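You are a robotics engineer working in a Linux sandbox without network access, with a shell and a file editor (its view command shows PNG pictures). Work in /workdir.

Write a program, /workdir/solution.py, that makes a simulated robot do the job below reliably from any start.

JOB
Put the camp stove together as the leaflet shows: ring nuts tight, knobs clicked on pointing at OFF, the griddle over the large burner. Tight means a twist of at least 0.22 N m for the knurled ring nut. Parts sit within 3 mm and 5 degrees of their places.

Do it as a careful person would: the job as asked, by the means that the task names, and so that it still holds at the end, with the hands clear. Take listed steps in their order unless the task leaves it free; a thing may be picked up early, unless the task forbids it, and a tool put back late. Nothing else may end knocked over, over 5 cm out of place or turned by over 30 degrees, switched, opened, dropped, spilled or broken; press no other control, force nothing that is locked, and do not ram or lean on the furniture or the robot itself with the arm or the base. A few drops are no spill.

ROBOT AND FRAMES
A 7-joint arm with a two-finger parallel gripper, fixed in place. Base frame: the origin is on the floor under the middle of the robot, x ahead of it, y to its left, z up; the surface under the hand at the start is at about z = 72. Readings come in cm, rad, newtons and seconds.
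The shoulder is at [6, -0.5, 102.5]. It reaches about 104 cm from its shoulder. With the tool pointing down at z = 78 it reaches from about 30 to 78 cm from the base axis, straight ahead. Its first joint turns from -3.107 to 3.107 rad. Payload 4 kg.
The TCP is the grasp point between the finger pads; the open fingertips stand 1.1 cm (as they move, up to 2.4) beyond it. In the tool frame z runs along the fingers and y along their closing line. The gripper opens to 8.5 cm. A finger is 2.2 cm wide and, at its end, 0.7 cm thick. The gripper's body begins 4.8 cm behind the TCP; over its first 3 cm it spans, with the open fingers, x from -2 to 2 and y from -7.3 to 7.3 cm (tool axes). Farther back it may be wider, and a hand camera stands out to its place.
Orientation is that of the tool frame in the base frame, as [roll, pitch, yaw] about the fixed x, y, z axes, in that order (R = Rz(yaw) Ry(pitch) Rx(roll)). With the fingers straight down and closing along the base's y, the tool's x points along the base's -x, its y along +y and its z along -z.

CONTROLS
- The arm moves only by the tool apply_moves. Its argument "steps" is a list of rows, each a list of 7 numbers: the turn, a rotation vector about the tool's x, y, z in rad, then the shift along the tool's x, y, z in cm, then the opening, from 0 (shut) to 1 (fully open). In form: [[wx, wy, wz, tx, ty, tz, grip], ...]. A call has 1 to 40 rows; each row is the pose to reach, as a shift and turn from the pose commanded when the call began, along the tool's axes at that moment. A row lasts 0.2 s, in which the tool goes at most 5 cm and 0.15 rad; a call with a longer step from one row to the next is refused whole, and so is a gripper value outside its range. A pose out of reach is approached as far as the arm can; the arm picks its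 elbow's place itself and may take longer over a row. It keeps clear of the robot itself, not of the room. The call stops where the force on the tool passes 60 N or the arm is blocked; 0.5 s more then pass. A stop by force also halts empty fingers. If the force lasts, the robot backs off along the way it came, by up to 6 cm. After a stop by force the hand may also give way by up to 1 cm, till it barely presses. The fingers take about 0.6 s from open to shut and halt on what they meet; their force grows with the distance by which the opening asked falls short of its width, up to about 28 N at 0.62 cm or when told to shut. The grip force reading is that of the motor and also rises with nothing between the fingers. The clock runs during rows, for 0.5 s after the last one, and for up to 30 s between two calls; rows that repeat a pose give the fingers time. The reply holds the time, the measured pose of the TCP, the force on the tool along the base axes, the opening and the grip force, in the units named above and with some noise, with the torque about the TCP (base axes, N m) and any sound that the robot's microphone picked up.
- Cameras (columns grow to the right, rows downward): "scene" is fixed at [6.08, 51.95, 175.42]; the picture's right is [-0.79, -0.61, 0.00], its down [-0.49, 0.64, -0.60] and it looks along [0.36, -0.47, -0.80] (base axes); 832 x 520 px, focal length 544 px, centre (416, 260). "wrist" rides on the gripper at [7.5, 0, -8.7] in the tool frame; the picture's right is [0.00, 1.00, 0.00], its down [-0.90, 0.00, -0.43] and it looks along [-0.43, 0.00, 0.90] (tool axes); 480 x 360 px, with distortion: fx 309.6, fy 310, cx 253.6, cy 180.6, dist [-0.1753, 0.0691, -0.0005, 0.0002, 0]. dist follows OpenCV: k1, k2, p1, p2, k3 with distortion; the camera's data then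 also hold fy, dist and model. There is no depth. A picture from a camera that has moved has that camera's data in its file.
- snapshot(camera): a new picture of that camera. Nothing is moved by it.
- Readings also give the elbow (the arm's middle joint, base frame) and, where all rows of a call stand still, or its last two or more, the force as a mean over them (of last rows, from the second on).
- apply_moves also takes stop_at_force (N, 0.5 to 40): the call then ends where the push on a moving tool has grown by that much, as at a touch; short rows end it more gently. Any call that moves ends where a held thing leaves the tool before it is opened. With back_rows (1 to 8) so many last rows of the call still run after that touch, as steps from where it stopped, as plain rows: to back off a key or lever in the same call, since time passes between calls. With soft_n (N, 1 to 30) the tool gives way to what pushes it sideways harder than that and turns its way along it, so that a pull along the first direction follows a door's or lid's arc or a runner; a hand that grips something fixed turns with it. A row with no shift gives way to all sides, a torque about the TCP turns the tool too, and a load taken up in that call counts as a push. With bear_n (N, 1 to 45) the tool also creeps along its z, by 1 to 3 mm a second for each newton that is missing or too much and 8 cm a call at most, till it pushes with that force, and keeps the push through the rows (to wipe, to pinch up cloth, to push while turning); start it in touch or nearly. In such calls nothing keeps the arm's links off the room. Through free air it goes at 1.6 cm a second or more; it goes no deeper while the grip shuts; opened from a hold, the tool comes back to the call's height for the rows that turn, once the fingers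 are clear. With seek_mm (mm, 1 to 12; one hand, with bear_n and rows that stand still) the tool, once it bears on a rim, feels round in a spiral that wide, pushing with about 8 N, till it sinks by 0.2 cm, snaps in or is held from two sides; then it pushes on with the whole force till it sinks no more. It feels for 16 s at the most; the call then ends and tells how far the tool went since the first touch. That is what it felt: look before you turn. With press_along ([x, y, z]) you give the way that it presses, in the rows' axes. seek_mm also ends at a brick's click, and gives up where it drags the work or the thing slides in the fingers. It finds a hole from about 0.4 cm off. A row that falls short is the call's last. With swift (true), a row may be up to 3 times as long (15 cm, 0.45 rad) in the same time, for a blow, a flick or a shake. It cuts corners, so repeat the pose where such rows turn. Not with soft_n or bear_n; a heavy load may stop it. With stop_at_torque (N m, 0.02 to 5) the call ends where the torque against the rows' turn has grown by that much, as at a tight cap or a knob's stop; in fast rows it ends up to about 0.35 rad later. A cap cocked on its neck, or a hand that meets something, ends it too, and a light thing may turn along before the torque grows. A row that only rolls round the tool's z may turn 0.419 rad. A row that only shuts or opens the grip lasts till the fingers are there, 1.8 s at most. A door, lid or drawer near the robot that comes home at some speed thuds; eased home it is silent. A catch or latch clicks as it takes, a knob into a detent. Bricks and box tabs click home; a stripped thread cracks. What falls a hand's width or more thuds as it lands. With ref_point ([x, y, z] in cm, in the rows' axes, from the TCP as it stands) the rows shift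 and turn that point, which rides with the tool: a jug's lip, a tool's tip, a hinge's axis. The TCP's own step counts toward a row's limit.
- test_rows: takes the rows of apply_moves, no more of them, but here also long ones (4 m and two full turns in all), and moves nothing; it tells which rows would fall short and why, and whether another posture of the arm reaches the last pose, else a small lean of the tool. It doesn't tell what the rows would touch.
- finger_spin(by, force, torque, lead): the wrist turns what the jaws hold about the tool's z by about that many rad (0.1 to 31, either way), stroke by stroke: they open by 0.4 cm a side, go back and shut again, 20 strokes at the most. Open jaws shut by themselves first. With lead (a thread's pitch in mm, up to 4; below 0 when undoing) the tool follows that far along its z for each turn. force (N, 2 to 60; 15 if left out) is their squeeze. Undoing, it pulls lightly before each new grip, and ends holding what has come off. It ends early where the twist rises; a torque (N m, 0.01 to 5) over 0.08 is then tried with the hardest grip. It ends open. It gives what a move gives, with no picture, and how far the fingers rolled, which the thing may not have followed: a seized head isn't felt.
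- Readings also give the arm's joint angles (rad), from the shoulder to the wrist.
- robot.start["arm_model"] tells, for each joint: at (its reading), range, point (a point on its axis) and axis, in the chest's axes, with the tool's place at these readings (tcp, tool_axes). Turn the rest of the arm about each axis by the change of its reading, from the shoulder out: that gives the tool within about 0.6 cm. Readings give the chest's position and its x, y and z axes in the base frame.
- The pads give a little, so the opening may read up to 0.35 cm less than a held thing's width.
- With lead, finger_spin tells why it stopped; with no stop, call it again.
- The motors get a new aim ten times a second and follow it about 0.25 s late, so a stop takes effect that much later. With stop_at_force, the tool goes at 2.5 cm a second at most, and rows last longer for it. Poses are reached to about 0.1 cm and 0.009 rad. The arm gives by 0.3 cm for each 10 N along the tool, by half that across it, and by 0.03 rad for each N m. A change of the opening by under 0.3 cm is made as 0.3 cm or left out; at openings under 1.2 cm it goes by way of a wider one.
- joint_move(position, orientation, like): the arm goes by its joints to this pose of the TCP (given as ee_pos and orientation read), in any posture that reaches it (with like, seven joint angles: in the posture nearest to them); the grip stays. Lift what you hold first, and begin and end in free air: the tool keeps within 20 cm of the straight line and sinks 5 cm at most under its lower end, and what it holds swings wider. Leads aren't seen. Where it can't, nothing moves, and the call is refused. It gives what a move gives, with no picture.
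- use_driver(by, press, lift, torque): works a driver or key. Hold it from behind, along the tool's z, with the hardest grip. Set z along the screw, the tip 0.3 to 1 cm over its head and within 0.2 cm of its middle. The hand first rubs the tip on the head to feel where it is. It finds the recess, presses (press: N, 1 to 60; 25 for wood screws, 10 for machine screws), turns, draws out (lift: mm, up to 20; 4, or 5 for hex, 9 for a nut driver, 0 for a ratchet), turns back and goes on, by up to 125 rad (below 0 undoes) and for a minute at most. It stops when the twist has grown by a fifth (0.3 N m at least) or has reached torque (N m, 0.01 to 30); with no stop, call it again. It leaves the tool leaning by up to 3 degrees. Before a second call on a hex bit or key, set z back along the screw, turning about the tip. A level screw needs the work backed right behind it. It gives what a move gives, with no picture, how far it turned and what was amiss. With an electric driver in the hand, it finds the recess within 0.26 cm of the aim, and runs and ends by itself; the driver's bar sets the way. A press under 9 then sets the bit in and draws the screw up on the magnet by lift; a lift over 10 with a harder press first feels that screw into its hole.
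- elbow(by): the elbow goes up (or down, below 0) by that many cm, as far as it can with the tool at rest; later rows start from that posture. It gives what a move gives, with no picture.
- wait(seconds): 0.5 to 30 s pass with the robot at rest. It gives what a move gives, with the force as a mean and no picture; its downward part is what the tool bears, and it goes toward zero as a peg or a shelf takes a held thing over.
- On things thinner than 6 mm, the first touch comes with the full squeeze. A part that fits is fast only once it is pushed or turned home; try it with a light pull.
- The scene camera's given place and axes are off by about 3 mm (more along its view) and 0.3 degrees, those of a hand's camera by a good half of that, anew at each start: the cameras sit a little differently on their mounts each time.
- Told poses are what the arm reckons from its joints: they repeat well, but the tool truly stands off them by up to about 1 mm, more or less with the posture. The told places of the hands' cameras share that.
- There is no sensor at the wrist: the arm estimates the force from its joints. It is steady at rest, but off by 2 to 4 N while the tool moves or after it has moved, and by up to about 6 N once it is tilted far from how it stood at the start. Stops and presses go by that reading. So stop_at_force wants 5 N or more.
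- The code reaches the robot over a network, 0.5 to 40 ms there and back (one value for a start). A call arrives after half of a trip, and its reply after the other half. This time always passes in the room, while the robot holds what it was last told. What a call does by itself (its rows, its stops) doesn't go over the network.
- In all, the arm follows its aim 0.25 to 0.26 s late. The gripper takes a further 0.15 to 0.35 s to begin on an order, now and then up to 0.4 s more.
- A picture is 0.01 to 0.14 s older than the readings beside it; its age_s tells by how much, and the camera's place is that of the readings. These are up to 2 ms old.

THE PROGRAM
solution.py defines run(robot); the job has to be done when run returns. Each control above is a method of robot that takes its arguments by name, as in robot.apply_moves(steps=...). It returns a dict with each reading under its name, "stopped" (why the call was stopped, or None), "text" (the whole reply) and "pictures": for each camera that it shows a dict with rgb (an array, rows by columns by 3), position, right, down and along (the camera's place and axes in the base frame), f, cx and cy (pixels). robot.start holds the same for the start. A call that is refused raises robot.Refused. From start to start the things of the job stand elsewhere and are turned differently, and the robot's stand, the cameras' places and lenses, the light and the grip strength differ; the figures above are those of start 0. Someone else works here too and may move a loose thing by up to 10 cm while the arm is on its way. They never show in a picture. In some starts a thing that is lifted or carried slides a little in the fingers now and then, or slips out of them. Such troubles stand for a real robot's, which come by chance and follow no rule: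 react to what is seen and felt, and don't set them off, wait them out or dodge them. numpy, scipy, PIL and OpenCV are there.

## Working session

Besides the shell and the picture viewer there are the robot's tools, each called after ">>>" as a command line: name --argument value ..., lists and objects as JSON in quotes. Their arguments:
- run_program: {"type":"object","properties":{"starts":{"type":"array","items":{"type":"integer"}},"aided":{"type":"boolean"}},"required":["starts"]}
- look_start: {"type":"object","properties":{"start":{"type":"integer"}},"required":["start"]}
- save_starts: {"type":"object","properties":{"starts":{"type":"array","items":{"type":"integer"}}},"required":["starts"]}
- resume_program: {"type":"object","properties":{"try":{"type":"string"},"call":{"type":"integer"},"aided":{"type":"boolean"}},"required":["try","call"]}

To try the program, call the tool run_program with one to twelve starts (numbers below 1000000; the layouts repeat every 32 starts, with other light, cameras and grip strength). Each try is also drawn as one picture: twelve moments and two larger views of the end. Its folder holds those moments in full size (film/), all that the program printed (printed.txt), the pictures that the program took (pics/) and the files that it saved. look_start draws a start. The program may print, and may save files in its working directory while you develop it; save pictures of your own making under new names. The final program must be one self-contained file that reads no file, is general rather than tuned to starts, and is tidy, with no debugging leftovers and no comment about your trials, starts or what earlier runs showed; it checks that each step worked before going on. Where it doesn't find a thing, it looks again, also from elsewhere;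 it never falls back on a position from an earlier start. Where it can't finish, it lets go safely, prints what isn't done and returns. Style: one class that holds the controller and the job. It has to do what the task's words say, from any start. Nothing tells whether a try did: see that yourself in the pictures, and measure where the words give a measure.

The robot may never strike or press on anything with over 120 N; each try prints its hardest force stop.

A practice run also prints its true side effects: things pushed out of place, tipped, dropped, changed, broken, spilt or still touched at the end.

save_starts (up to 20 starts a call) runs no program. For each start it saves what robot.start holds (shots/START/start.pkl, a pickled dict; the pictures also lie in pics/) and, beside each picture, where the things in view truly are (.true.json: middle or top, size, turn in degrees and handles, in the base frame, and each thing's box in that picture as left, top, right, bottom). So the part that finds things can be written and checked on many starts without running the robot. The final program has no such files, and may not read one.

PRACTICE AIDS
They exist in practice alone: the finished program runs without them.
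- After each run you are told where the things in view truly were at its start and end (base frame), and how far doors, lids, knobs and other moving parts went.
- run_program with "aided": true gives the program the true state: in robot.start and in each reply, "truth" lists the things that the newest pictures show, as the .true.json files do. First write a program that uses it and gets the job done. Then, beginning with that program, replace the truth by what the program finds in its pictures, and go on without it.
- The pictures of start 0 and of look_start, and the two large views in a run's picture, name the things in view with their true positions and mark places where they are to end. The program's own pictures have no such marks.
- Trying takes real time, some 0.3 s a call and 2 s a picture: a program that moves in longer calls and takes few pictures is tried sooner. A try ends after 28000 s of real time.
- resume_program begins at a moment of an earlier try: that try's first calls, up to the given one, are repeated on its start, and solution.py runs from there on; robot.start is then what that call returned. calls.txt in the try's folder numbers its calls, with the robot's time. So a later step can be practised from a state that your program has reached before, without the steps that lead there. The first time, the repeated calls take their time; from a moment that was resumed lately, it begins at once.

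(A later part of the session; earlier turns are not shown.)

```bash
cd /workdir; cat src/10_geometry.py src/20_outlines.py src/25_hand.py
```

```text
"""Assembles the camp stove in the order of its leaflet.

Lengths are in cm and angles in rad. Poses are 4 x 4 matrices; a part's origin is the middle of its
underside. The stove's origin is the middle of its deck, x toward the small burner, y to the back.
"""
import contextlib
import itertools
import math
from types import SimpleNamespace

import cv2
import numpy as np
from scipy import ndimage
from scipy.spatial.transform import Rotation

PI = math.pi
UP = np.array([0.0, 0.0, 1.0])
TABLE_Z = 72.0


# ------------------------------------------------------------------ poses

def shift(x=0.0, y=0.0, z=0.0):
    pose = np.eye(4)
    pose[:3, 3] = x, y, z
    return pose


def turn(x=0.0, y=0.0, z=0.0):
    pose = np.eye(4)
    pose[:3, :3] = cv2.Rodrigues(np.array([x, y, z], float))[0]
    return pose


def nudge(step):
    return shift(*step[:3]) @ turn(*step[3:])


def nudges(steps):
    poses = np.tile(np.eye(4), (len(steps), 1, 1))
    poses[:, :3, :3], poses[:, :3, 3] = Rotation.from_rotvec(steps[:, 3:]).as_matrix(), steps[:, :3]
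    return poses


def standing(x, y, z, yaw=0.0):
    return shift(x, y, z) @ turn(z=yaw)


def inverse(pose):
    return np.linalg.inv(pose)


def carry(pose, points):
    return points @ pose[:3, :3].T + pose[:3, 3]


def wrap(angle, period=2 * PI):
    return (angle + period / 2) % period - period / 2


def yaw_of(pose):
    return math.atan2(pose[1, 0] - pose[0, 1], pose[0, 0] + pose[1, 1])


def tilt_of(pose):
    return np.arccos(np.clip(pose[..., 2, 2], -1, 1))


def rotvec_of(pose):
    return Rotation.from_matrix(pose[:3, :3]).as_rotvec()


def apart(a, b):
    """Distance of two poses as seen from above."""
    return float(np.hypot(*(a[:2, 3] - b[:2, 3])))


def alike(a, b, distance, angle):
    change = inverse(a) @ b
    return np.linalg.norm(change[:3, 3]) < distance and np.linalg.norm(rotvec_of(change)) < angle


def corners(x0, x1, y0, y1, z0, z1):
    return np.array([(x, y, z) for x in (x0, x1) for y in (y0, y1) for z in (z0, z1)], float)


# ------------------------------------------------------------------ outlines
# An outline has one row for each edge point: its place, the edge's direction, and a direction
# that must face the camera for the point to be seen.

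ABOVE, NEAR, FAR = (0, 1), (1, 0), (-1, 0)


def circle(radius, z, facing=ABOVE, at=(0.0, 0.0)):
    """A level circle; facing is the outward and the upward share of the direction from which it is seen."""
    count = int(np.clip(18 * radius, 16, 64))
    angle = np.arange(count) * 2 * PI / count
    out = np.c_[np.cos(angle), np.sin(angle), np.zeros(count)]
    return np.c_[out * radius + (*at, z), np.cross(UP, out), facing[0] * out + facing[1] * UP]


def turned_outline(profile):
    """The edges of a turned body, seen from any side; its profile runs outward, up and back in."""
    return np.vstack([circle(radius, z, (z1 - z0, r0 - r1)) for (r0, z0), (r1, z1) in zip(profile, profile[1:])
                      for radius, z in ((r0, z0), (r1, z1)) if radius > 0])


def line(start, end, facing=UP, spacing=0.5):
    start, end = np.array(start, float), np.array(end, float)
    length = np.linalg.norm(end - start)
    count = max(2, round(length / spacing))
    share = (np.arange(count)[:, None] + 1) / (count + 1)
    return np.c_[start + share * (end - start), np.tile([*(end - start) / length, *facing], (count, 1))]


def polygon(points, spacing=0.5):
    return np.vstack([line(a, b, UP, spacing) for a, b in zip(points, points[1:] + points[:1])])


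def rectangle(x0, x1, y0, y1, z, spacing=0.5):
    return polygon([(x0, y0, z), (x1, y0, z), (x1, y1, z), (x0, y1, z)], spacing)


def block_outline(half_x, half_y, bottom, top, spacing):
    """The silhouette of a block: top edges on the far sides, bottom edges on the near ones."""
    edges = []
    for out, reach, half in (((1, 0), half_x, half_y), ((-1, 0), half_x, half_y),
                             ((0, 1), half_y, half_x), ((0, -1), half_y, half_x)):
        out = np.array([*out, 0.0])
        along = np.cross(UP, out) * half
        for z, facing in ((top, -out), (bottom, out)):
            middle = out * reach + UP * z
            edges.append(line(middle - along, middle + along, facing, spacing))
    return np.vstack(edges)


def placed(pose, outline):
    axes = pose[:3, :3].T
    return np.c_[carry(pose, outline[:, :3]), outline[:, 3:6] @ axes, outline[:, 6:] @ axes]


def repeated(outline, times):
    return np.vstack([placed(turn(z=2 * PI * k / times), outline) for k in range(times)])


def shield_outline(length):
    half, corner = length / 2, 1.2
    edges = [line((corner - half, y, 10), (half - corner, y, 10)) for y in (-0.11, 0.11)]
    for x in (-half, half):
        for side in (-1, 1):
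            y = 0.11 * side
            edges.append(line((x, y, 2.5), (x, y, 10 - corner), (0, -side, 0)))
    return np.vstack(edges)


def resting_poses(profile, middle):
    """The poses of a turned body that lies on each edge of its profile, its middle over the origin."""
    poses = []
    for (r0, z0), (r1, z1) in zip(profile, profile[1:]):
        pose = turn(y=math.atan2(z1 - z0, r1 - r0))
        poses.append(shift(-(pose @ middle)[0, 3], 0.0, -carry(pose, np.array([r0, 0.0, z0]))[2]) @ pose)
    return poses


def kind_of(name, colour, patch, profile, circles, marks=None, symmetry=0, height=None):
    """Describes a round part.

    patch is the inner radius and the height of its coloured face, and circles are the edges that
    show best while it stands upright; marks show its yaw, and repeat symmetry times in a turn.
    """
    radius, top = np.max(profile, axis=0)
    rounds, middle = np.vstack([circle(*c) for c in circles]), shift(z=top / 2)
    marks = None if marks is None else repeated(marks, symmetry)
    return SimpleNamespace(
        name=name, family=name.split()[-1], colour=colour, radius=radius, height=height or top, patch=patch,
        middle=middle, rests=resting_poses(profile, middle) if radius < 3 else [np.eye(4)],
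        face=circle((radius + patch[0]) / 2, patch[1])[:, :3], body=turned_outline(profile), rounds=rounds,
        marks=marks, symmetry=symmetry, outline=rounds if marks is None else np.vstack([rounds, marks]))


def cup_kind(size, r):
    return kind_of(f'{size} burner cup', 'silver', (0.0, 2.3),
                   [(0.96, 0), (1.42, 0), (r, 1.6), (r, 2.5), (r - 0.25, 2.5)],
                   [(r, 2.5), (r - 0.25, 2.5), (r - 0.43, 1.7, FAR)])


def ring_kind(size, r):
    return kind_of(f'{size} flame ring', 'brass', (r - 0.7, 1.3),
                   [(r - 0.85, 0), (r - 0.55, 0), (r, 0.58), (r, 1.5), (r - 0.66, 1.5)],
                   [(r, 1.5), (r - 0.66, 1.5), (r, 0.6, NEAR)])


def top_kind(size, r):
    return kind_of(f'{size} burner top', 'dark', (0.0, 0.9),
                   [(0, 0), (r - 1.07, 0), (r, 0.55), (r, 1.17), (0, 1.3)], [(r, 1.17, FAR), (r, 0.5, NEAR)])


def shield_kind(size, length):
    return SimpleNamespace(name=f'{size} wind shield', family='shield', radius=length / 2, height=10.0,
                           symmetry=2, outline=shield_outline(length))


BOWL = kind_of('drip bowl', 'silver', (1.2, 1.0), [(2.2, 0), (4.4, 1.4), (4.13, 1.4), (1.16, 0.28)],
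               [(4.4, 1.4), (4.13, 1.4), (1.16, 0.28)])
NUT = kind_of('ring nut', 'brass', (1.05, 0.9), [(1.27, 0), (1.7, 0), (1.7, 1.1), (1.27, 1.1)],
              [(1.7, 1.1), (1.27, 1.1), (1.7, 0.0, NEAR)])
CUPS = cup_kind('large', 2.6), cup_kind('small', 1.9)
RINGS = ring_kind('large', 2.6), ring_kind('small', 1.9)
TOPS = top_kind('large', 2.7), top_kind('small', 2.0)
SUPPORT = kind_of('pan support', 'dark', (4.4, 0.8), [(5.2, 0), (5.2, 1.55), (4.47, 1.55), (4.47, 0)],
                  [(5.2, 1.55, FAR), (4.47, 1.55, NEAR), (5.2, 0.0, NEAR), (4.47, 0.0, FAR)],
                  rectangle(3.1, 5.15, -0.225, 0.225, 6.6, 0.25), 4, 6.6)
KNOB = kind_of('knob', 'red', (0.4, 1.1), [(0.35, 0), (1.6, 0), (1.39, 2.04), (0, 2.04)],
               [(1.39, 2.04, FAR), (1.6, 0.0, NEAR)],
               polygon([(1.2, 0, 2.17), (-0.12, 0.4, 2.17), (-0.12, -0.4, 2.17)], 0.15), 1, 2.17)
GRIDDLE = kind_of('griddle', 'dark', (0.0, 0.5), [(5.7, 0), (5.7, 1.0), (0, 1.0)], [(5.7, 1.0)],
                  rectangle(4.98, 5.38, -1.1, 1.1, 3.6, 0.2), 2, 3.6)
SHORT_SHIELD, LONG_SHIELD = shield_kind('short', 11.0), shield_kind('long', 25.0)
CONTRASTS = {'brass': (1, 0, -1), 'red': (1, -1, 0), 'silver': (-1, 0, 1), 'dark': (-0.5, -0.5, 0)}
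ROUND_KINDS = [BOWL, NUT, *CUPS, *RINGS, *TOPS, SUPPORT, KNOB, GRIDDLE]

DECK_Z = TABLE_Z + 5.0
POSTS = (-7.2, 1.5), (7.2, 1.5)
SPINDLES = (-4.0, -7.7), (4.0, -7.7)
STOVE_BODY = block_outline(14.95, 9.95, -4.9, -0.1, 1.0)
STOVE_POSTS = np.vstack([circle(0.6, 2.9, at=at) for at in POSTS])
STOVE_WASHERS = np.vstack([circle(0.7, 0.3, at=at) for at in SPINDLES])
STOVE_ARROWS = np.vstack([polygon([(x, -5.5, 0), (x + 0.35, -4.54, 0), (x - 0.35, -4.54, 0)], 0.2)
                          for x, _ in SPINDLES])

RACK_SLOTS = ((SHORT_SHIELD, shift(-7.35, -2.1, 1.0)), (SHORT_SHIELD, shift(7.35, -2.1, 1.0)),
              (LONG_SHIELD, shift(0.0, 2.1, 1.0)))
RACK_BLOCK = block_outline(14.1, 3.6, 0.0, 2.2, 1.0)
FULL_RACK = np.vstack([RACK_BLOCK, *(placed(slot, kind.outline) for kind, slot in RACK_SLOTS)])

LEAFLET_BOARD = shift(z=0.2) @ turn(x=math.radians(60.5))
LEAFLET = placed(LEAFLET_BOARD, rectangle(-20.8, 20.8, 0.0, 30.3, 0.0, 1.0))


# ------------------------------------------------------------------ the hand

FULL_OPENING = 8.5
CAMERA_IN_HAND = np.array([7.5, 0.0, -8.7])
CAMERA_SLANT = math.atan2(0.43, 0.90)


def fingertip(width):
    """How far the fingertips stand beyond the TCP at an opening."""
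    return math.sqrt(5.5 ** 2 - ((width - 1.3) / 2) ** 2) - 3.09


def finger_hulls(width):
    """Convex pieces of both fingers, in the tool frame."""
    tip, gap = fingertip(width), width / 2
    pad = np.vstack([corners(-1.1, 1.1, gap, gap + 0.75, tip - 0.1, tip),
                     corners(-1.1, 1.1, gap, gap + 1.45, tip - 4.0, tip - 3.8)])
    knuckle = np.vstack([corners(-1.4, 1.4, gap + 0.3, gap + 1.7, tip - 4.0, tip - 3.8),
                         corners(-2.0, 2.0, gap + 0.1, gap + 3.0, tip - 6.2, tip - 5.0)])
    link = np.vstack([corners(-2.0, 2.0, gap + 0.1, gap + 3.0, tip - 6.2, tip - 5.0),
                      corners(-2.0, 2.0, 0.6, 6.3 + 0.12 * width, -7.8, -6.5)])
    return [hull * (1, side, 1) for side in (-1, 1) for hull in (pad, knuckle, link)]
```

```bash
cd /workdir; cat src/30_vision.py src/32_strays.py src/35_fixtures.py
```

```text
# ------------------------------------------------------------------ vision

def make_view(picture, mount):
    """A picture with its camera; mount corrects the told place of the camera."""
    told = shift(*picture['position'])
    u, _, vt = np.linalg.svd(np.array([picture['right'], picture['down'], picture['along']], float).T)
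    told[:3, :3] = u @ vt
    rgb = cv2.GaussianBlur(np.asarray(picture['rgb'], np.float32), (0, 0), 0.7)
    clear = np.zeros(rgb.shape[:2], np.float32)
    clear[3:-3, 3:-3] = 1
    return SimpleNamespace(
        rgb=rgb, tone=np.sqrt(rgb / rgb.mean()), clear=clear, fields={}, told=told, pose=told @ mount,
        focal=np.array([picture['f'], picture.get('fy', picture['f'])]),
        centre=np.array([picture['cx'], picture['cy']]) - 0.5, lens=picture.get('dist', (0.0,) * 5))


def project(view, points):
    local = (points - view.pose[:3, 3]) @ view.pose[:3, :3]
    depth = np.maximum(local[..., 2], 0.3 * np.hypot(local[..., 0], local[..., 1]) + 1e-6)
    x, y = local[..., 0] / depth, local[..., 1] / depth
    k1, k2, p1, p2, k3 = view.lens
    r2 = x * x + y * y
    gain = 1 + r2 * (k1 + r2 * (k2 + r2 * k3))
    return np.stack([x * gain + 2 * p1 * x * y + p2 * (r2 + 2 * x * x),
                     y * gain + 2 * p2 * x * y + p1 * (r2 + 2 * y * y)], -1) * view.focal + view.centre


def sample(image, pixels, method=cv2.INTER_LINEAR):
    """Image values at the given pixels; zero outside the picture."""
    grid = np.ascontiguousarray(pixels if pixels.ndim == 3 else pixels[None], np.float32)
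    return cv2.remap(image, grid, None, method).reshape(pixels.shape[:-1] + image.shape[2:])


def copy_of(view):
    return SimpleNamespace(**{**vars(view), 'clear': view.clear.copy(), 'fields': {}})


def blank_out(view, points, grow=5):
    """Marks the part of a view that a convex body hides."""
    hull = cv2.convexHull(project(view, points).round().astype(np.int32))
    cv2.fillConvexPoly(view.clear, hull, 0)
    cv2.polylines(view.clear, [hull], True, 0, grow)


def level_grid(middle, half, cell, z):
    steps = np.arange(-half, half, cell)
    x, y = np.meshgrid(middle[0] + steps, middle[1] + steps)
    return np.stack([x, y, np.full_like(x, z)], -1)


def edge_field(tone, faint=0.012):
    """Edge directions as doubled angles, of nearly unit length wherever an edge is distinct."""
    dx, dy = (cv2.Sobel(tone, cv2.CV_32F, *order, scale=0.125) for order in ((1, 0), (0, 1)))
    xx, yy, xy = (dx * dx).mean(2), (dy * dy).mean(2), (dx * dy).mean(2)
    return np.dstack([xx - yy, 2 * xy]) / (xx + yy + faint ** 2)[..., None]


def image_edges(view, points, directions):
    """The pixels of edge points and the normals of the edges in the picture."""
    pixels = project(view, points)
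    along = project(view, points + 0.02 * directions) - pixels
    along /= np.linalg.norm(along, axis=-1, keepdims=True) + 1e-9
    return pixels, np.stack([along[..., 1], -along[..., 0]], -1)


def agreement(views, outline, poses, blur):
    """For each pose, how well the outline agrees with the edges in the views."""
    axes = poses[:, :3, :3].transpose(0, 2, 1)
    points, directions, facing = (outline[:, k:k + 3] @ axes for k in (0, 3, 6))
    points += poses[:, None, :3, 3]
    score = np.zeros(len(poses))
    for view in views:
        if blur not in view.fields:
            view.fields[blur] = cv2.GaussianBlur(edge_field(view.tone) * view.clear[..., None], (0, 0), blur)
        pixels, normal = image_edges(view, points, directions)
        field = sample(view.fields[blur], pixels)
        nx, ny = normal[..., 0], normal[..., 1]
        seen = ((view.pose[:3, 3] - points) * facing).sum(-1) > 0
        along = field[..., 0] * (nx * nx - ny * ny) + field[..., 1] * 2 * nx * ny
        score += (along * seen).sum(1) / (seen.sum(1) + 1e-9)
    return score


def ranked(views, outline, poses, blur=1.0):
    """The poses, sorted by how well the outline agrees with the edges in the views."""
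    poses = np.asarray(poses)
    return poses[np.argsort(-agreement(views, outline, poses, blur))]


def distinct(poses, distance, count):
    """The first few of the poses that lie apart from each other."""
    chosen = []
    for pose in poses[:300]:
        if len(chosen) < count and all(apart(pose, other) > distance for other in chosen):
            chosen.append(pose)
    return chosen


def poses_around(pose, *spans):
    """A grid of poses; each span is (axis from 0 to 5, half width, step) in the pose's own axes."""
    steps = [np.linspace(-half, half, 2 * round(half / step) + 1) for _, half, step in spans]
    grid = np.zeros((math.prod(map(len, steps)), 6))
    grid[:, [span[0] for span in spans]] = np.stack(np.meshgrid(*steps), -1).reshape(len(grid), -1)
    return pose @ nudges(grid)


def match_edges(view, outline, reach):
    """For the visible points of a placed outline: how far off the picture's edge is, in pixels."""
    points = outline[:, :3]
    pixels, normal = image_edges(view, points, outline[:, 3:6])
    facing = ((view.pose[:3, 3] - points) * outline[:, 6:]).sum(1) > 0
    seen = facing & (sample(view.clear, pixels) > 0.99)
    if not seen.any():
        return None
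    points, pixels, normal = points[seen], pixels[seen], normal[seen]
    offsets = np.arange(-reach - 0.75, reach + 0.76, 0.25)
    across = pixels[:, None] + offsets[:, None] * normal[:, None]
    along = (normal[:, ::-1] * (1, -1))[:, None]
    strips = [sample(view.tone, across + k * along, cv2.INTER_CUBIC) for k in (-1, 0, 1)]
    profile = sum(strips) / 3
    slope = np.sqrt(((profile[:, 4:] - profile[:, :-4]) ** 2).mean(2))
    askew = ((strips[2] - strips[0])[:, 3:-3] ** 2).mean(2)
    left, middle, right, offsets = slope[:, :-2], slope[:, 1:-1], slope[:, 2:], offsets[3:-3]
    peaks = np.where((middle >= left) & (middle > right), middle * np.exp(-(offsets / reach) ** 2), 0)
    pick = np.arange(len(points)), peaks.argmax(1)
    left, middle, right = left[pick], middle[pick], right[pick]
    gap = offsets[pick[1]] + 0.125 * np.clip((left - right) / np.minimum(left - 2 * middle + right, -1e-9), -1, 1)
    pull = np.stack([((project(view, points + 0.01 * axis) - pixels) * normal).sum(1) / 0.01
                     for axis in np.eye(3)], 1)
    return SimpleNamespace(points=points, gap=gap, pull=pull, facing=facing.sum(),
                           trust=(peaks[pick] > 0) * middle ** 2 / (middle ** 2 + askew[pick] + 0.012 ** 2))


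def leverage(match, frame):
    """How the matched points move across their edges when they are nudged along a frame's axes."""
    axes = frame[:3, :3]
    return np.c_[match.pull @ axes, np.cross(match.points - frame[:3, 3], match.pull) @ axes]


def fit(views, outline, pose, spread, reach=3.0, mount_spread=(0,) * 6):
    """Fits an outline to the edges in the views.

    spread gives the doubt about the pose along and about its own axes; mount_spread frees the
    camera's mount in the same way. Returns the pose, the share of the visible outline that lies
    on edges (match), the share of the outline that is visible (seen) and the mount's correction.
    """
    spread = np.array([*spread, *mount_spread], float)
    total, mount = np.zeros(12), np.eye(4)
    views = [SimpleNamespace(**vars(view)) for view in views]
    for width in (reach, reach, (reach + 1.5) / 2, 1.5, 1.5, 1.5, 1.5):
        edges = placed(pose, outline)
        found = [(view, match) for view in views for match in [match_edges(view, edges, width)] if match]
        if not found:
            return SimpleNamespace(pose=pose, match=0.0, seen=0.0, mount=mount)
        rows = np.vstack([np.c_[leverage(match, pose), -leverage(match, view.pose)] for view, match in found])
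        rows *= spread
        gap, trust = (np.concatenate([getattr(match, key) for _, match in found]) for key in ('gap', 'trust'))
        step = np.zeros(12)
        for _ in range(3):
            weight = trust / (1 + ((gap - rows @ step) / (0.35 * width)) ** 2)
            step = np.linalg.solve((rows.T * weight) @ rows + np.eye(12), (rows.T * weight) @ gap - total)
        total += step
        pose, remount = pose @ nudge(step[:6] * spread[:6]), nudge(step[6:] * spread[6:])
        mount = mount @ remount
        for view in views:
            view.pose = view.pose @ remount
    return SimpleNamespace(pose=pose, match=float(np.mean(trust / (1 + (gap / 0.9) ** 4))), mount=mount,
                           seen=len(gap) / sum(match.facing for _, match in found))


def colours_at(view, points):
    pixels = project(view, points)
    return sample(view.rgb, pixels)[sample(view.clear, pixels) > 0.99] + 1


def has_colour(ratio, colour):
    """Whether colours, given relative to the table's, are of the one named."""
    red, green, blue = np.moveaxis(ratio, -1, 0)
    ruddy, grey = green < 0.65 * red, (blue > red) & (green >= 0.65 * red) & (green < 1.5 * red)
    return {'red': ruddy, 'brass': ~ruddy & (blue < 0.75 * red),
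            'dark': grey & (green < 0.8), 'silver': grey & (green > 0.66)}[colour]


def looks_like(view, kind, pose):
    """Whether a part at the pose has its kind's colour, and plain table round it."""
    face = colours_at(view, carry(pose, kind.face))
    rim = placed(pose, circle(kind.radius + 1.5, 0.0, FAR))
    behind = ((view.pose[:3, 3] - rim[:, :3]) * rim[:, 6:]).sum(1) > 0
    around = colours_at(view, rim[:, :3] + behind[:, None] * UP * kind.patch[1])
    if min(len(face), len(around)) < 6:
        return False
    pale = around[around.sum(1) >= np.median(around.sum(1))]
    table = np.median(pale, axis=0)
    if np.mean(np.abs(np.log(pale / table)).max(1) < 0.12) < 0.6 or not table[0] > 1.02 * table[2]:
        return False
    return bool(has_colour(np.median(face, axis=0) / table, kind.colour))


def colour_peaks(view, kind, middle, half, cell):
    """Places on the table where a patch of the kind's size and colour stands out."""
    inner, height = kind.patch
    grid = level_grid(middle, half, cell, TABLE_Z + height)
    pixels = project(view, grid)
    clear = (sample(view.clear, pixels) > 0.99).astype(np.float32)
    channel = np.log(sample(view.rgb, pixels) + 8) @ np.float32(CONTRASTS[kind.colour]) * clear
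    size = math.ceil((kind.radius + 1.5) / cell)
    radius = np.hypot(*np.mgrid[-size:size + 1, -size:size + 1]) * cell
    face = (radius >= inner) & (radius <= kind.radius)
    around = ~face & (np.abs(radius - kind.radius) > 0.4) & (radius < kind.radius + 1.5)
    cover, means = 1.0, []
    for zone in (face, around):
        zone = np.float32(zone / zone.sum())
        share = cv2.filter2D(clear, -1, zone)
        means.append(cv2.filter2D(channel, -1, zone) / (share + 1e-6))
        cover = np.minimum(cover, share)
    score = (means[0] - means[1]) * (cover > 0.45)
    peaks = (score == ndimage.maximum_filter(score, size)) & (score > 0.05)
    return grid[peaks][np.argsort(-score[peaks])[:14], :2]


def refine_part(views, kind, pose, slack=0.9):
    """Fits a part that stands upright near the pose, and finds its yaw if it has one."""
    poses = ranked(views, kind.rounds, poses_around(pose, (0, slack, 0.15), (1, slack, 0.15)))
    found = max((fit(views, kind.rounds, start, (1, 1, 0, 0, 0, 0), 2.0)
                 for start in (pose, *distinct(poses, 0.28, 3))), key=lambda found: found.match)
    if kind.symmetry and found.match > 0.4:
        pose = ranked(views, kind.marks, poses_around(found.pose, (5, PI / kind.symmetry, 0.03)))[0]
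        found.pose = fit(views, kind.outline, pose, (1, 1, 0, 0, 0, 0.3), 2.0).pose
    return found


def spot_parts(view, kinds):
    """The round parts that a view may show on the table; a place may get several kinds.

    Those that are not upright have the kind's colour but not its outline.
    """
    eye, gaze = view.pose[:3, 3], view.pose[:3, 2]
    distance = (eye[2] - TABLE_Z) / max(-gaze[2], 0.5)
    parts = []
    for kind in kinds:
        for x, y in colour_peaks(view, kind, eye + gaze * distance, min(distance, 60.0), 0.3):
            if looks_like(view, kind, shift(x, y, TABLE_Z)):
                found = refine_part([view], kind, shift(x, y, TABLE_Z))
                upright = found.match > 0.45 and found.seen > 0.7 and looks_like(view, kind, found.pose)
                weight = found.match ** 2 * found.seen * 50 / np.linalg.norm(found.pose[:3, 3] - eye)
                parts.append(SimpleNamespace(kind=kind, pose=found.pose, match=found.match, upright=upright,
                                             weight=weight))
    return parts


def colour_share(views, masks, points, poses):
    """For each pose, the share of the visible points that lies on the masks; small if few are visible."""
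    points = points @ poses[:, :3, :3].transpose(0, 2, 1) + poses[:, None, :3, 3]
    totals = sum(sample(np.dstack([mask * view.clear, view.clear]), project(view, points)).mean(1)
                 for view, mask in zip(views, masks))
    return totals[:, 0] / np.maximum(totals[:, 1], 1.7)


def varied(poses, count, distance, angle):
    """The first few of the poses that differ from each other in their place or their axis."""
    chosen = []
    while len(poses) and len(chosen) < count:
        chosen.append(poses[0])
        change = np.linalg.norm(poses[:, :3, 2:] - poses[0, :3, 2:], axis=1)
        poses = poses[(change > (angle, distance)).any(1)]
    return np.array(chosen).reshape(-1, 4, 4)


def likely_poses(views, masks, kind, place):
    """Poses of a part's middle that suit the masks and the edges, from a narrowing random search."""
    rng, small = np.random.default_rng(0), kind.radius < 3
    body, face = placed(inverse(kind.middle), kind.body), carry(inverse(kind.middle), kind.face[::len(kind.face) // 8])
    shell = body[::3, :4] * (1, 1, 1, 0)

    def support(poses, blur):
        share = colour_share(views, [cv2.dilate(mask, np.ones((2 * blur - 1,) * 2)) for mask in masks], face, poses)
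        return share * (small or tilt_of(poses) < 0.7) * (lowest(poses, shell) > TABLE_Z - 0.6)

    pool = []
    for _ in range(12):
        places = rng.normal(place[:2], 7.0 if small else 3.5, (25000, 2))
        poses = nudges(np.c_[places, np.zeros(25000), rng.normal(0, 1.3 if small else 0.25, (25000, 3)) * (1, 1, 0)])
        poses[:, 2, 3] = TABLE_Z + 12 * rng.random(25000) ** 2 - lowest(poses, shell)
        pool.append(poses[support(poses, 5) > rng.uniform(0.4, 0.9, 25000)])
    poses = np.concatenate(pool)[:25000]
    for blur, spread in ((4, 0.0), (3, 0.45), (2, 0.3), (2, 0.2), (1, 0.12)):
        if len(poses):
            if spread:
                steps = rng.normal(0, spread, (len(poses) * 40, 6)) * (1, 1, 1, *[1.2 / kind.radius] * 2, 0)
                poses = np.concatenate([poses, np.repeat(poses, 40, axis=0) @ nudges(steps)])
            score = agreement(views, body[::len(body) // 50], poses, blur) * support(poses, blur) ** 2
            poses = varied(poses[np.argsort(-score)[:np.sum(score > 0)]], 250, 0.8, 0.45)
    return poses


def fit_tumbled(views, kind, pose):
    """Fits a part near a pose, whichever way its axis points."""
    found = fit(views, placed(inverse(kind.middle), kind.body), pose @ kind.middle, (0.4, 0.4, 0.4, 0.15, 0.15, 0))
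    found.pose = found.pose @ inverse(kind.middle)
    return found


def fit_resting(views, kind, rest, place):
    """Fits a part that lies in a resting posture with its middle over a place on the floor."""
    outline, headed = placed(rest, kind.body), abs(rest[2, 2]) < 0.99
    poses = poses_around(shift(*place), (0, 0.9, 0.3), (1, 0.9, 0.3), (5, PI * headed, PI / 12))
    found = fit(views, outline, ranked(views, outline[::2], poses, 2)[0], (0.5, 0.5, 0, 0, 0, 0.2 * headed))
    found.pose, found.match = found.pose @ rest, found.match + 0.04
    return found


def hunt(views, kind, place, table_colour, others):
    """Finds a fallen part near a place, in any posture and at any height; others are known to be there too."""
    masks = [np.float32(has_colour((view.rgb + 1) / table_colour / (1, 1, 1.08), kind.colour)) for view in views]
    rivals = [other for other in others if other.kind.family != 'shield' and other.kind.colour == kind.colour]
    unexplained = [SimpleNamespace(**{**vars(view), 'clear': np.ones_like(view.clear)}) for view in views]
    for view, other in itertools.product(unexplained, rivals):
        blank_out(view, carry(other.pose, other.kind.body[:, :3]))
    poses = likely_poses(views, [mask * (0.7 + 0.3 * view.clear) for mask, view in zip(masks, unexplained)], kind, place)
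    fits = []
    for spot in distinct(poses, 1.3 * kind.radius, 3):
        here = [pose for pose in poses if apart(pose, spot) < kind.radius][:6]
        here += [spot @ turn(x=PI) @ shift(z=z) for z in (-0.35, 0.0, 0.35) if kind.radius < 3]
        fits += [fit_tumbled(views, kind, pose @ inverse(kind.middle)) for pose in here]
        floor = DECK_Z if spot[2, 3] > DECK_Z - 1 else TABLE_Z
        fits += [fit_resting(views, kind, rest, (*spot[:2, 3], floor)) for rest in kind.rests]
    masks = [cv2.dilate(mask, np.ones((3, 3))) for mask in masks]
    for found in fits:
        gaps = [np.linalg.norm((found.pose @ kind.middle - other.pose @ other.kind.middle)[:3, 3]) for other in rivals]
        sunk = carry(found.pose, kind.body[:, :3])[:, 2].min() < TABLE_Z - 0.3
        found.match *= colour_share(views, masks, kind.face, found.pose[None])[0] * (min(gaps, default=9) > 1 and not sunk)
    return max(fits, key=lambda found: found.match, default=None)


def make_mosaic(views, z=TABLE_Z + 3, cell=0.5):
    """The logarithm of the colours round the robot as seen from above, the steepest view counting most."""
    grid = level_grid((36.0, 0.0), 100.0, cell, z)
    total, weights = 0.0, 0.0
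    for view in views:
        pixels, rays = project(view, grid), view.pose[:3, 3] - grid
        weight = (sample(view.clear, pixels) > 0.99) * (rays[..., 2] / np.linalg.norm(rays, axis=2)) ** 8
        total, weights = total + np.log(sample(view.rgb, pixels) + 8) * weight[..., None], weights + weight
    colour = np.float32(total / (weights[..., None] + 1e-12))
    green, known = colour @ np.float32([-2, 1, 1]), weights > 0
    return SimpleNamespace(grid=grid, cell=cell, colour=colour, known=known, green=green - np.median(green[known]))


def box_distance(points, pose, half):
    """Signed distance of points from a box about a pose; with two half sizes, as seen from above."""
    beyond = np.abs(carry(inverse(pose), points)[..., :len(half)]) - half
    return np.linalg.norm(np.maximum(beyond, 0), axis=-1) + np.minimum(beyond.max(-1), 0)


def find_patch(mosaic, channel, half):
    """The pose on the table, good to half a turn, of the rectangle that stands out most in a channel."""
    offsets = level_grid((0, 0), math.ceil(np.hypot(*half) + 4), mosaic.cell, 0.0)
    best = -np.inf, None
    for yaw in np.arange(0, PI, PI / 24):
        distance = box_distance(offsets, turn(z=yaw), half)
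        patch, around = distance < 0, (distance > 0.5) & (distance < 4)
        kernel = np.float32(patch / patch.sum() - 0.6 * around / around.sum())
        score = cv2.filter2D(np.float32(channel * mosaic.known), -1, kernel, borderType=cv2.BORDER_CONSTANT)
        if score.max() > best[0]:
            best = score.max(), standing(*mosaic.grid.reshape(-1, 3)[score.argmax(), :2], TABLE_Z, yaw)
    return best[1]


def find_table(mosaic, stove):
    """The table's convex outline, from the colour that surrounds the stove, and that colour's greenness."""
    distance = box_distance(mosaic.grid, stove, (15, 10))
    around = mosaic.known & (distance > 3) & (distance < 14)
    light = mosaic.colour.mean(2)
    around &= light > np.median(light[around])
    offset = mosaic.colour - np.median(mosaic.colour[around], axis=0)
    alike = mosaic.known & (np.ptp(offset, axis=2) < 0.08) & (np.abs(offset[..., 1]) < 0.35)
    labels, _ = ndimage.label(ndimage.binary_opening(alike, iterations=3))
    touching = np.bincount(labels[around], minlength=labels.max() + 1) > 40
    touching[0] = False
    hull = cv2.convexHull(np.float32(mosaic.grid[touching[labels], :2]))
    return hull, float(np.median(mosaic.green[around])), np.exp(np.median(mosaic.colour[around], axis=0)) - 8


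def inside(hull, points):
    """How far points lie inside a convex outline."""
    corner = hull[:, 0].astype(float)
    side = np.roll(corner, -1, axis=0) - corner
    inward = side[:, ::-1] * (-1, 1) / np.linalg.norm(side, axis=1, keepdims=True)
    return (points[..., :2] @ inward.T - (corner * inward).sum(1)).min(-1)


def lock_on(views, outline, guesses, slack, slack_yaw):
    """Fits a big standing thing that lies within the slack of one of the guessed poses."""
    coarse = (0, slack[0], 0.7), (1, slack[1], 0.5), (5, slack_yaw, 0.035)
    fine = (0, 0.6, 0.3), (1, 0.4, 0.2), (5, 0.03, 0.015)
    results = []
    for guess in guesses:
        poses = ranked(views, outline[::max(1, len(outline) // 110)], poses_around(guess, *coarse), 2.0)
        for pose in distinct(poses, 1.2, 4):
            pose = ranked(views, outline, poses_around(pose, *fine))[0]
            results.append(fit(views, outline, pose, (1, 1, 0, 0, 0, 0.1)))
    return max(results, key=lambda found: found.match * math.sqrt(found.seen))


def both_ways(pose):
    return [pose, pose @ turn(z=PI)]


def facing_views(views, pose, count=3):
    """The views that have the pose nearest to their middle."""
    def off_centre(view):
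        ray = pose[:3, 3] - view.pose[:3, 3]
        return -(ray @ view.pose[:3, 2]) / np.linalg.norm(ray)
    return sorted(views, key=off_centre)[:count]
```

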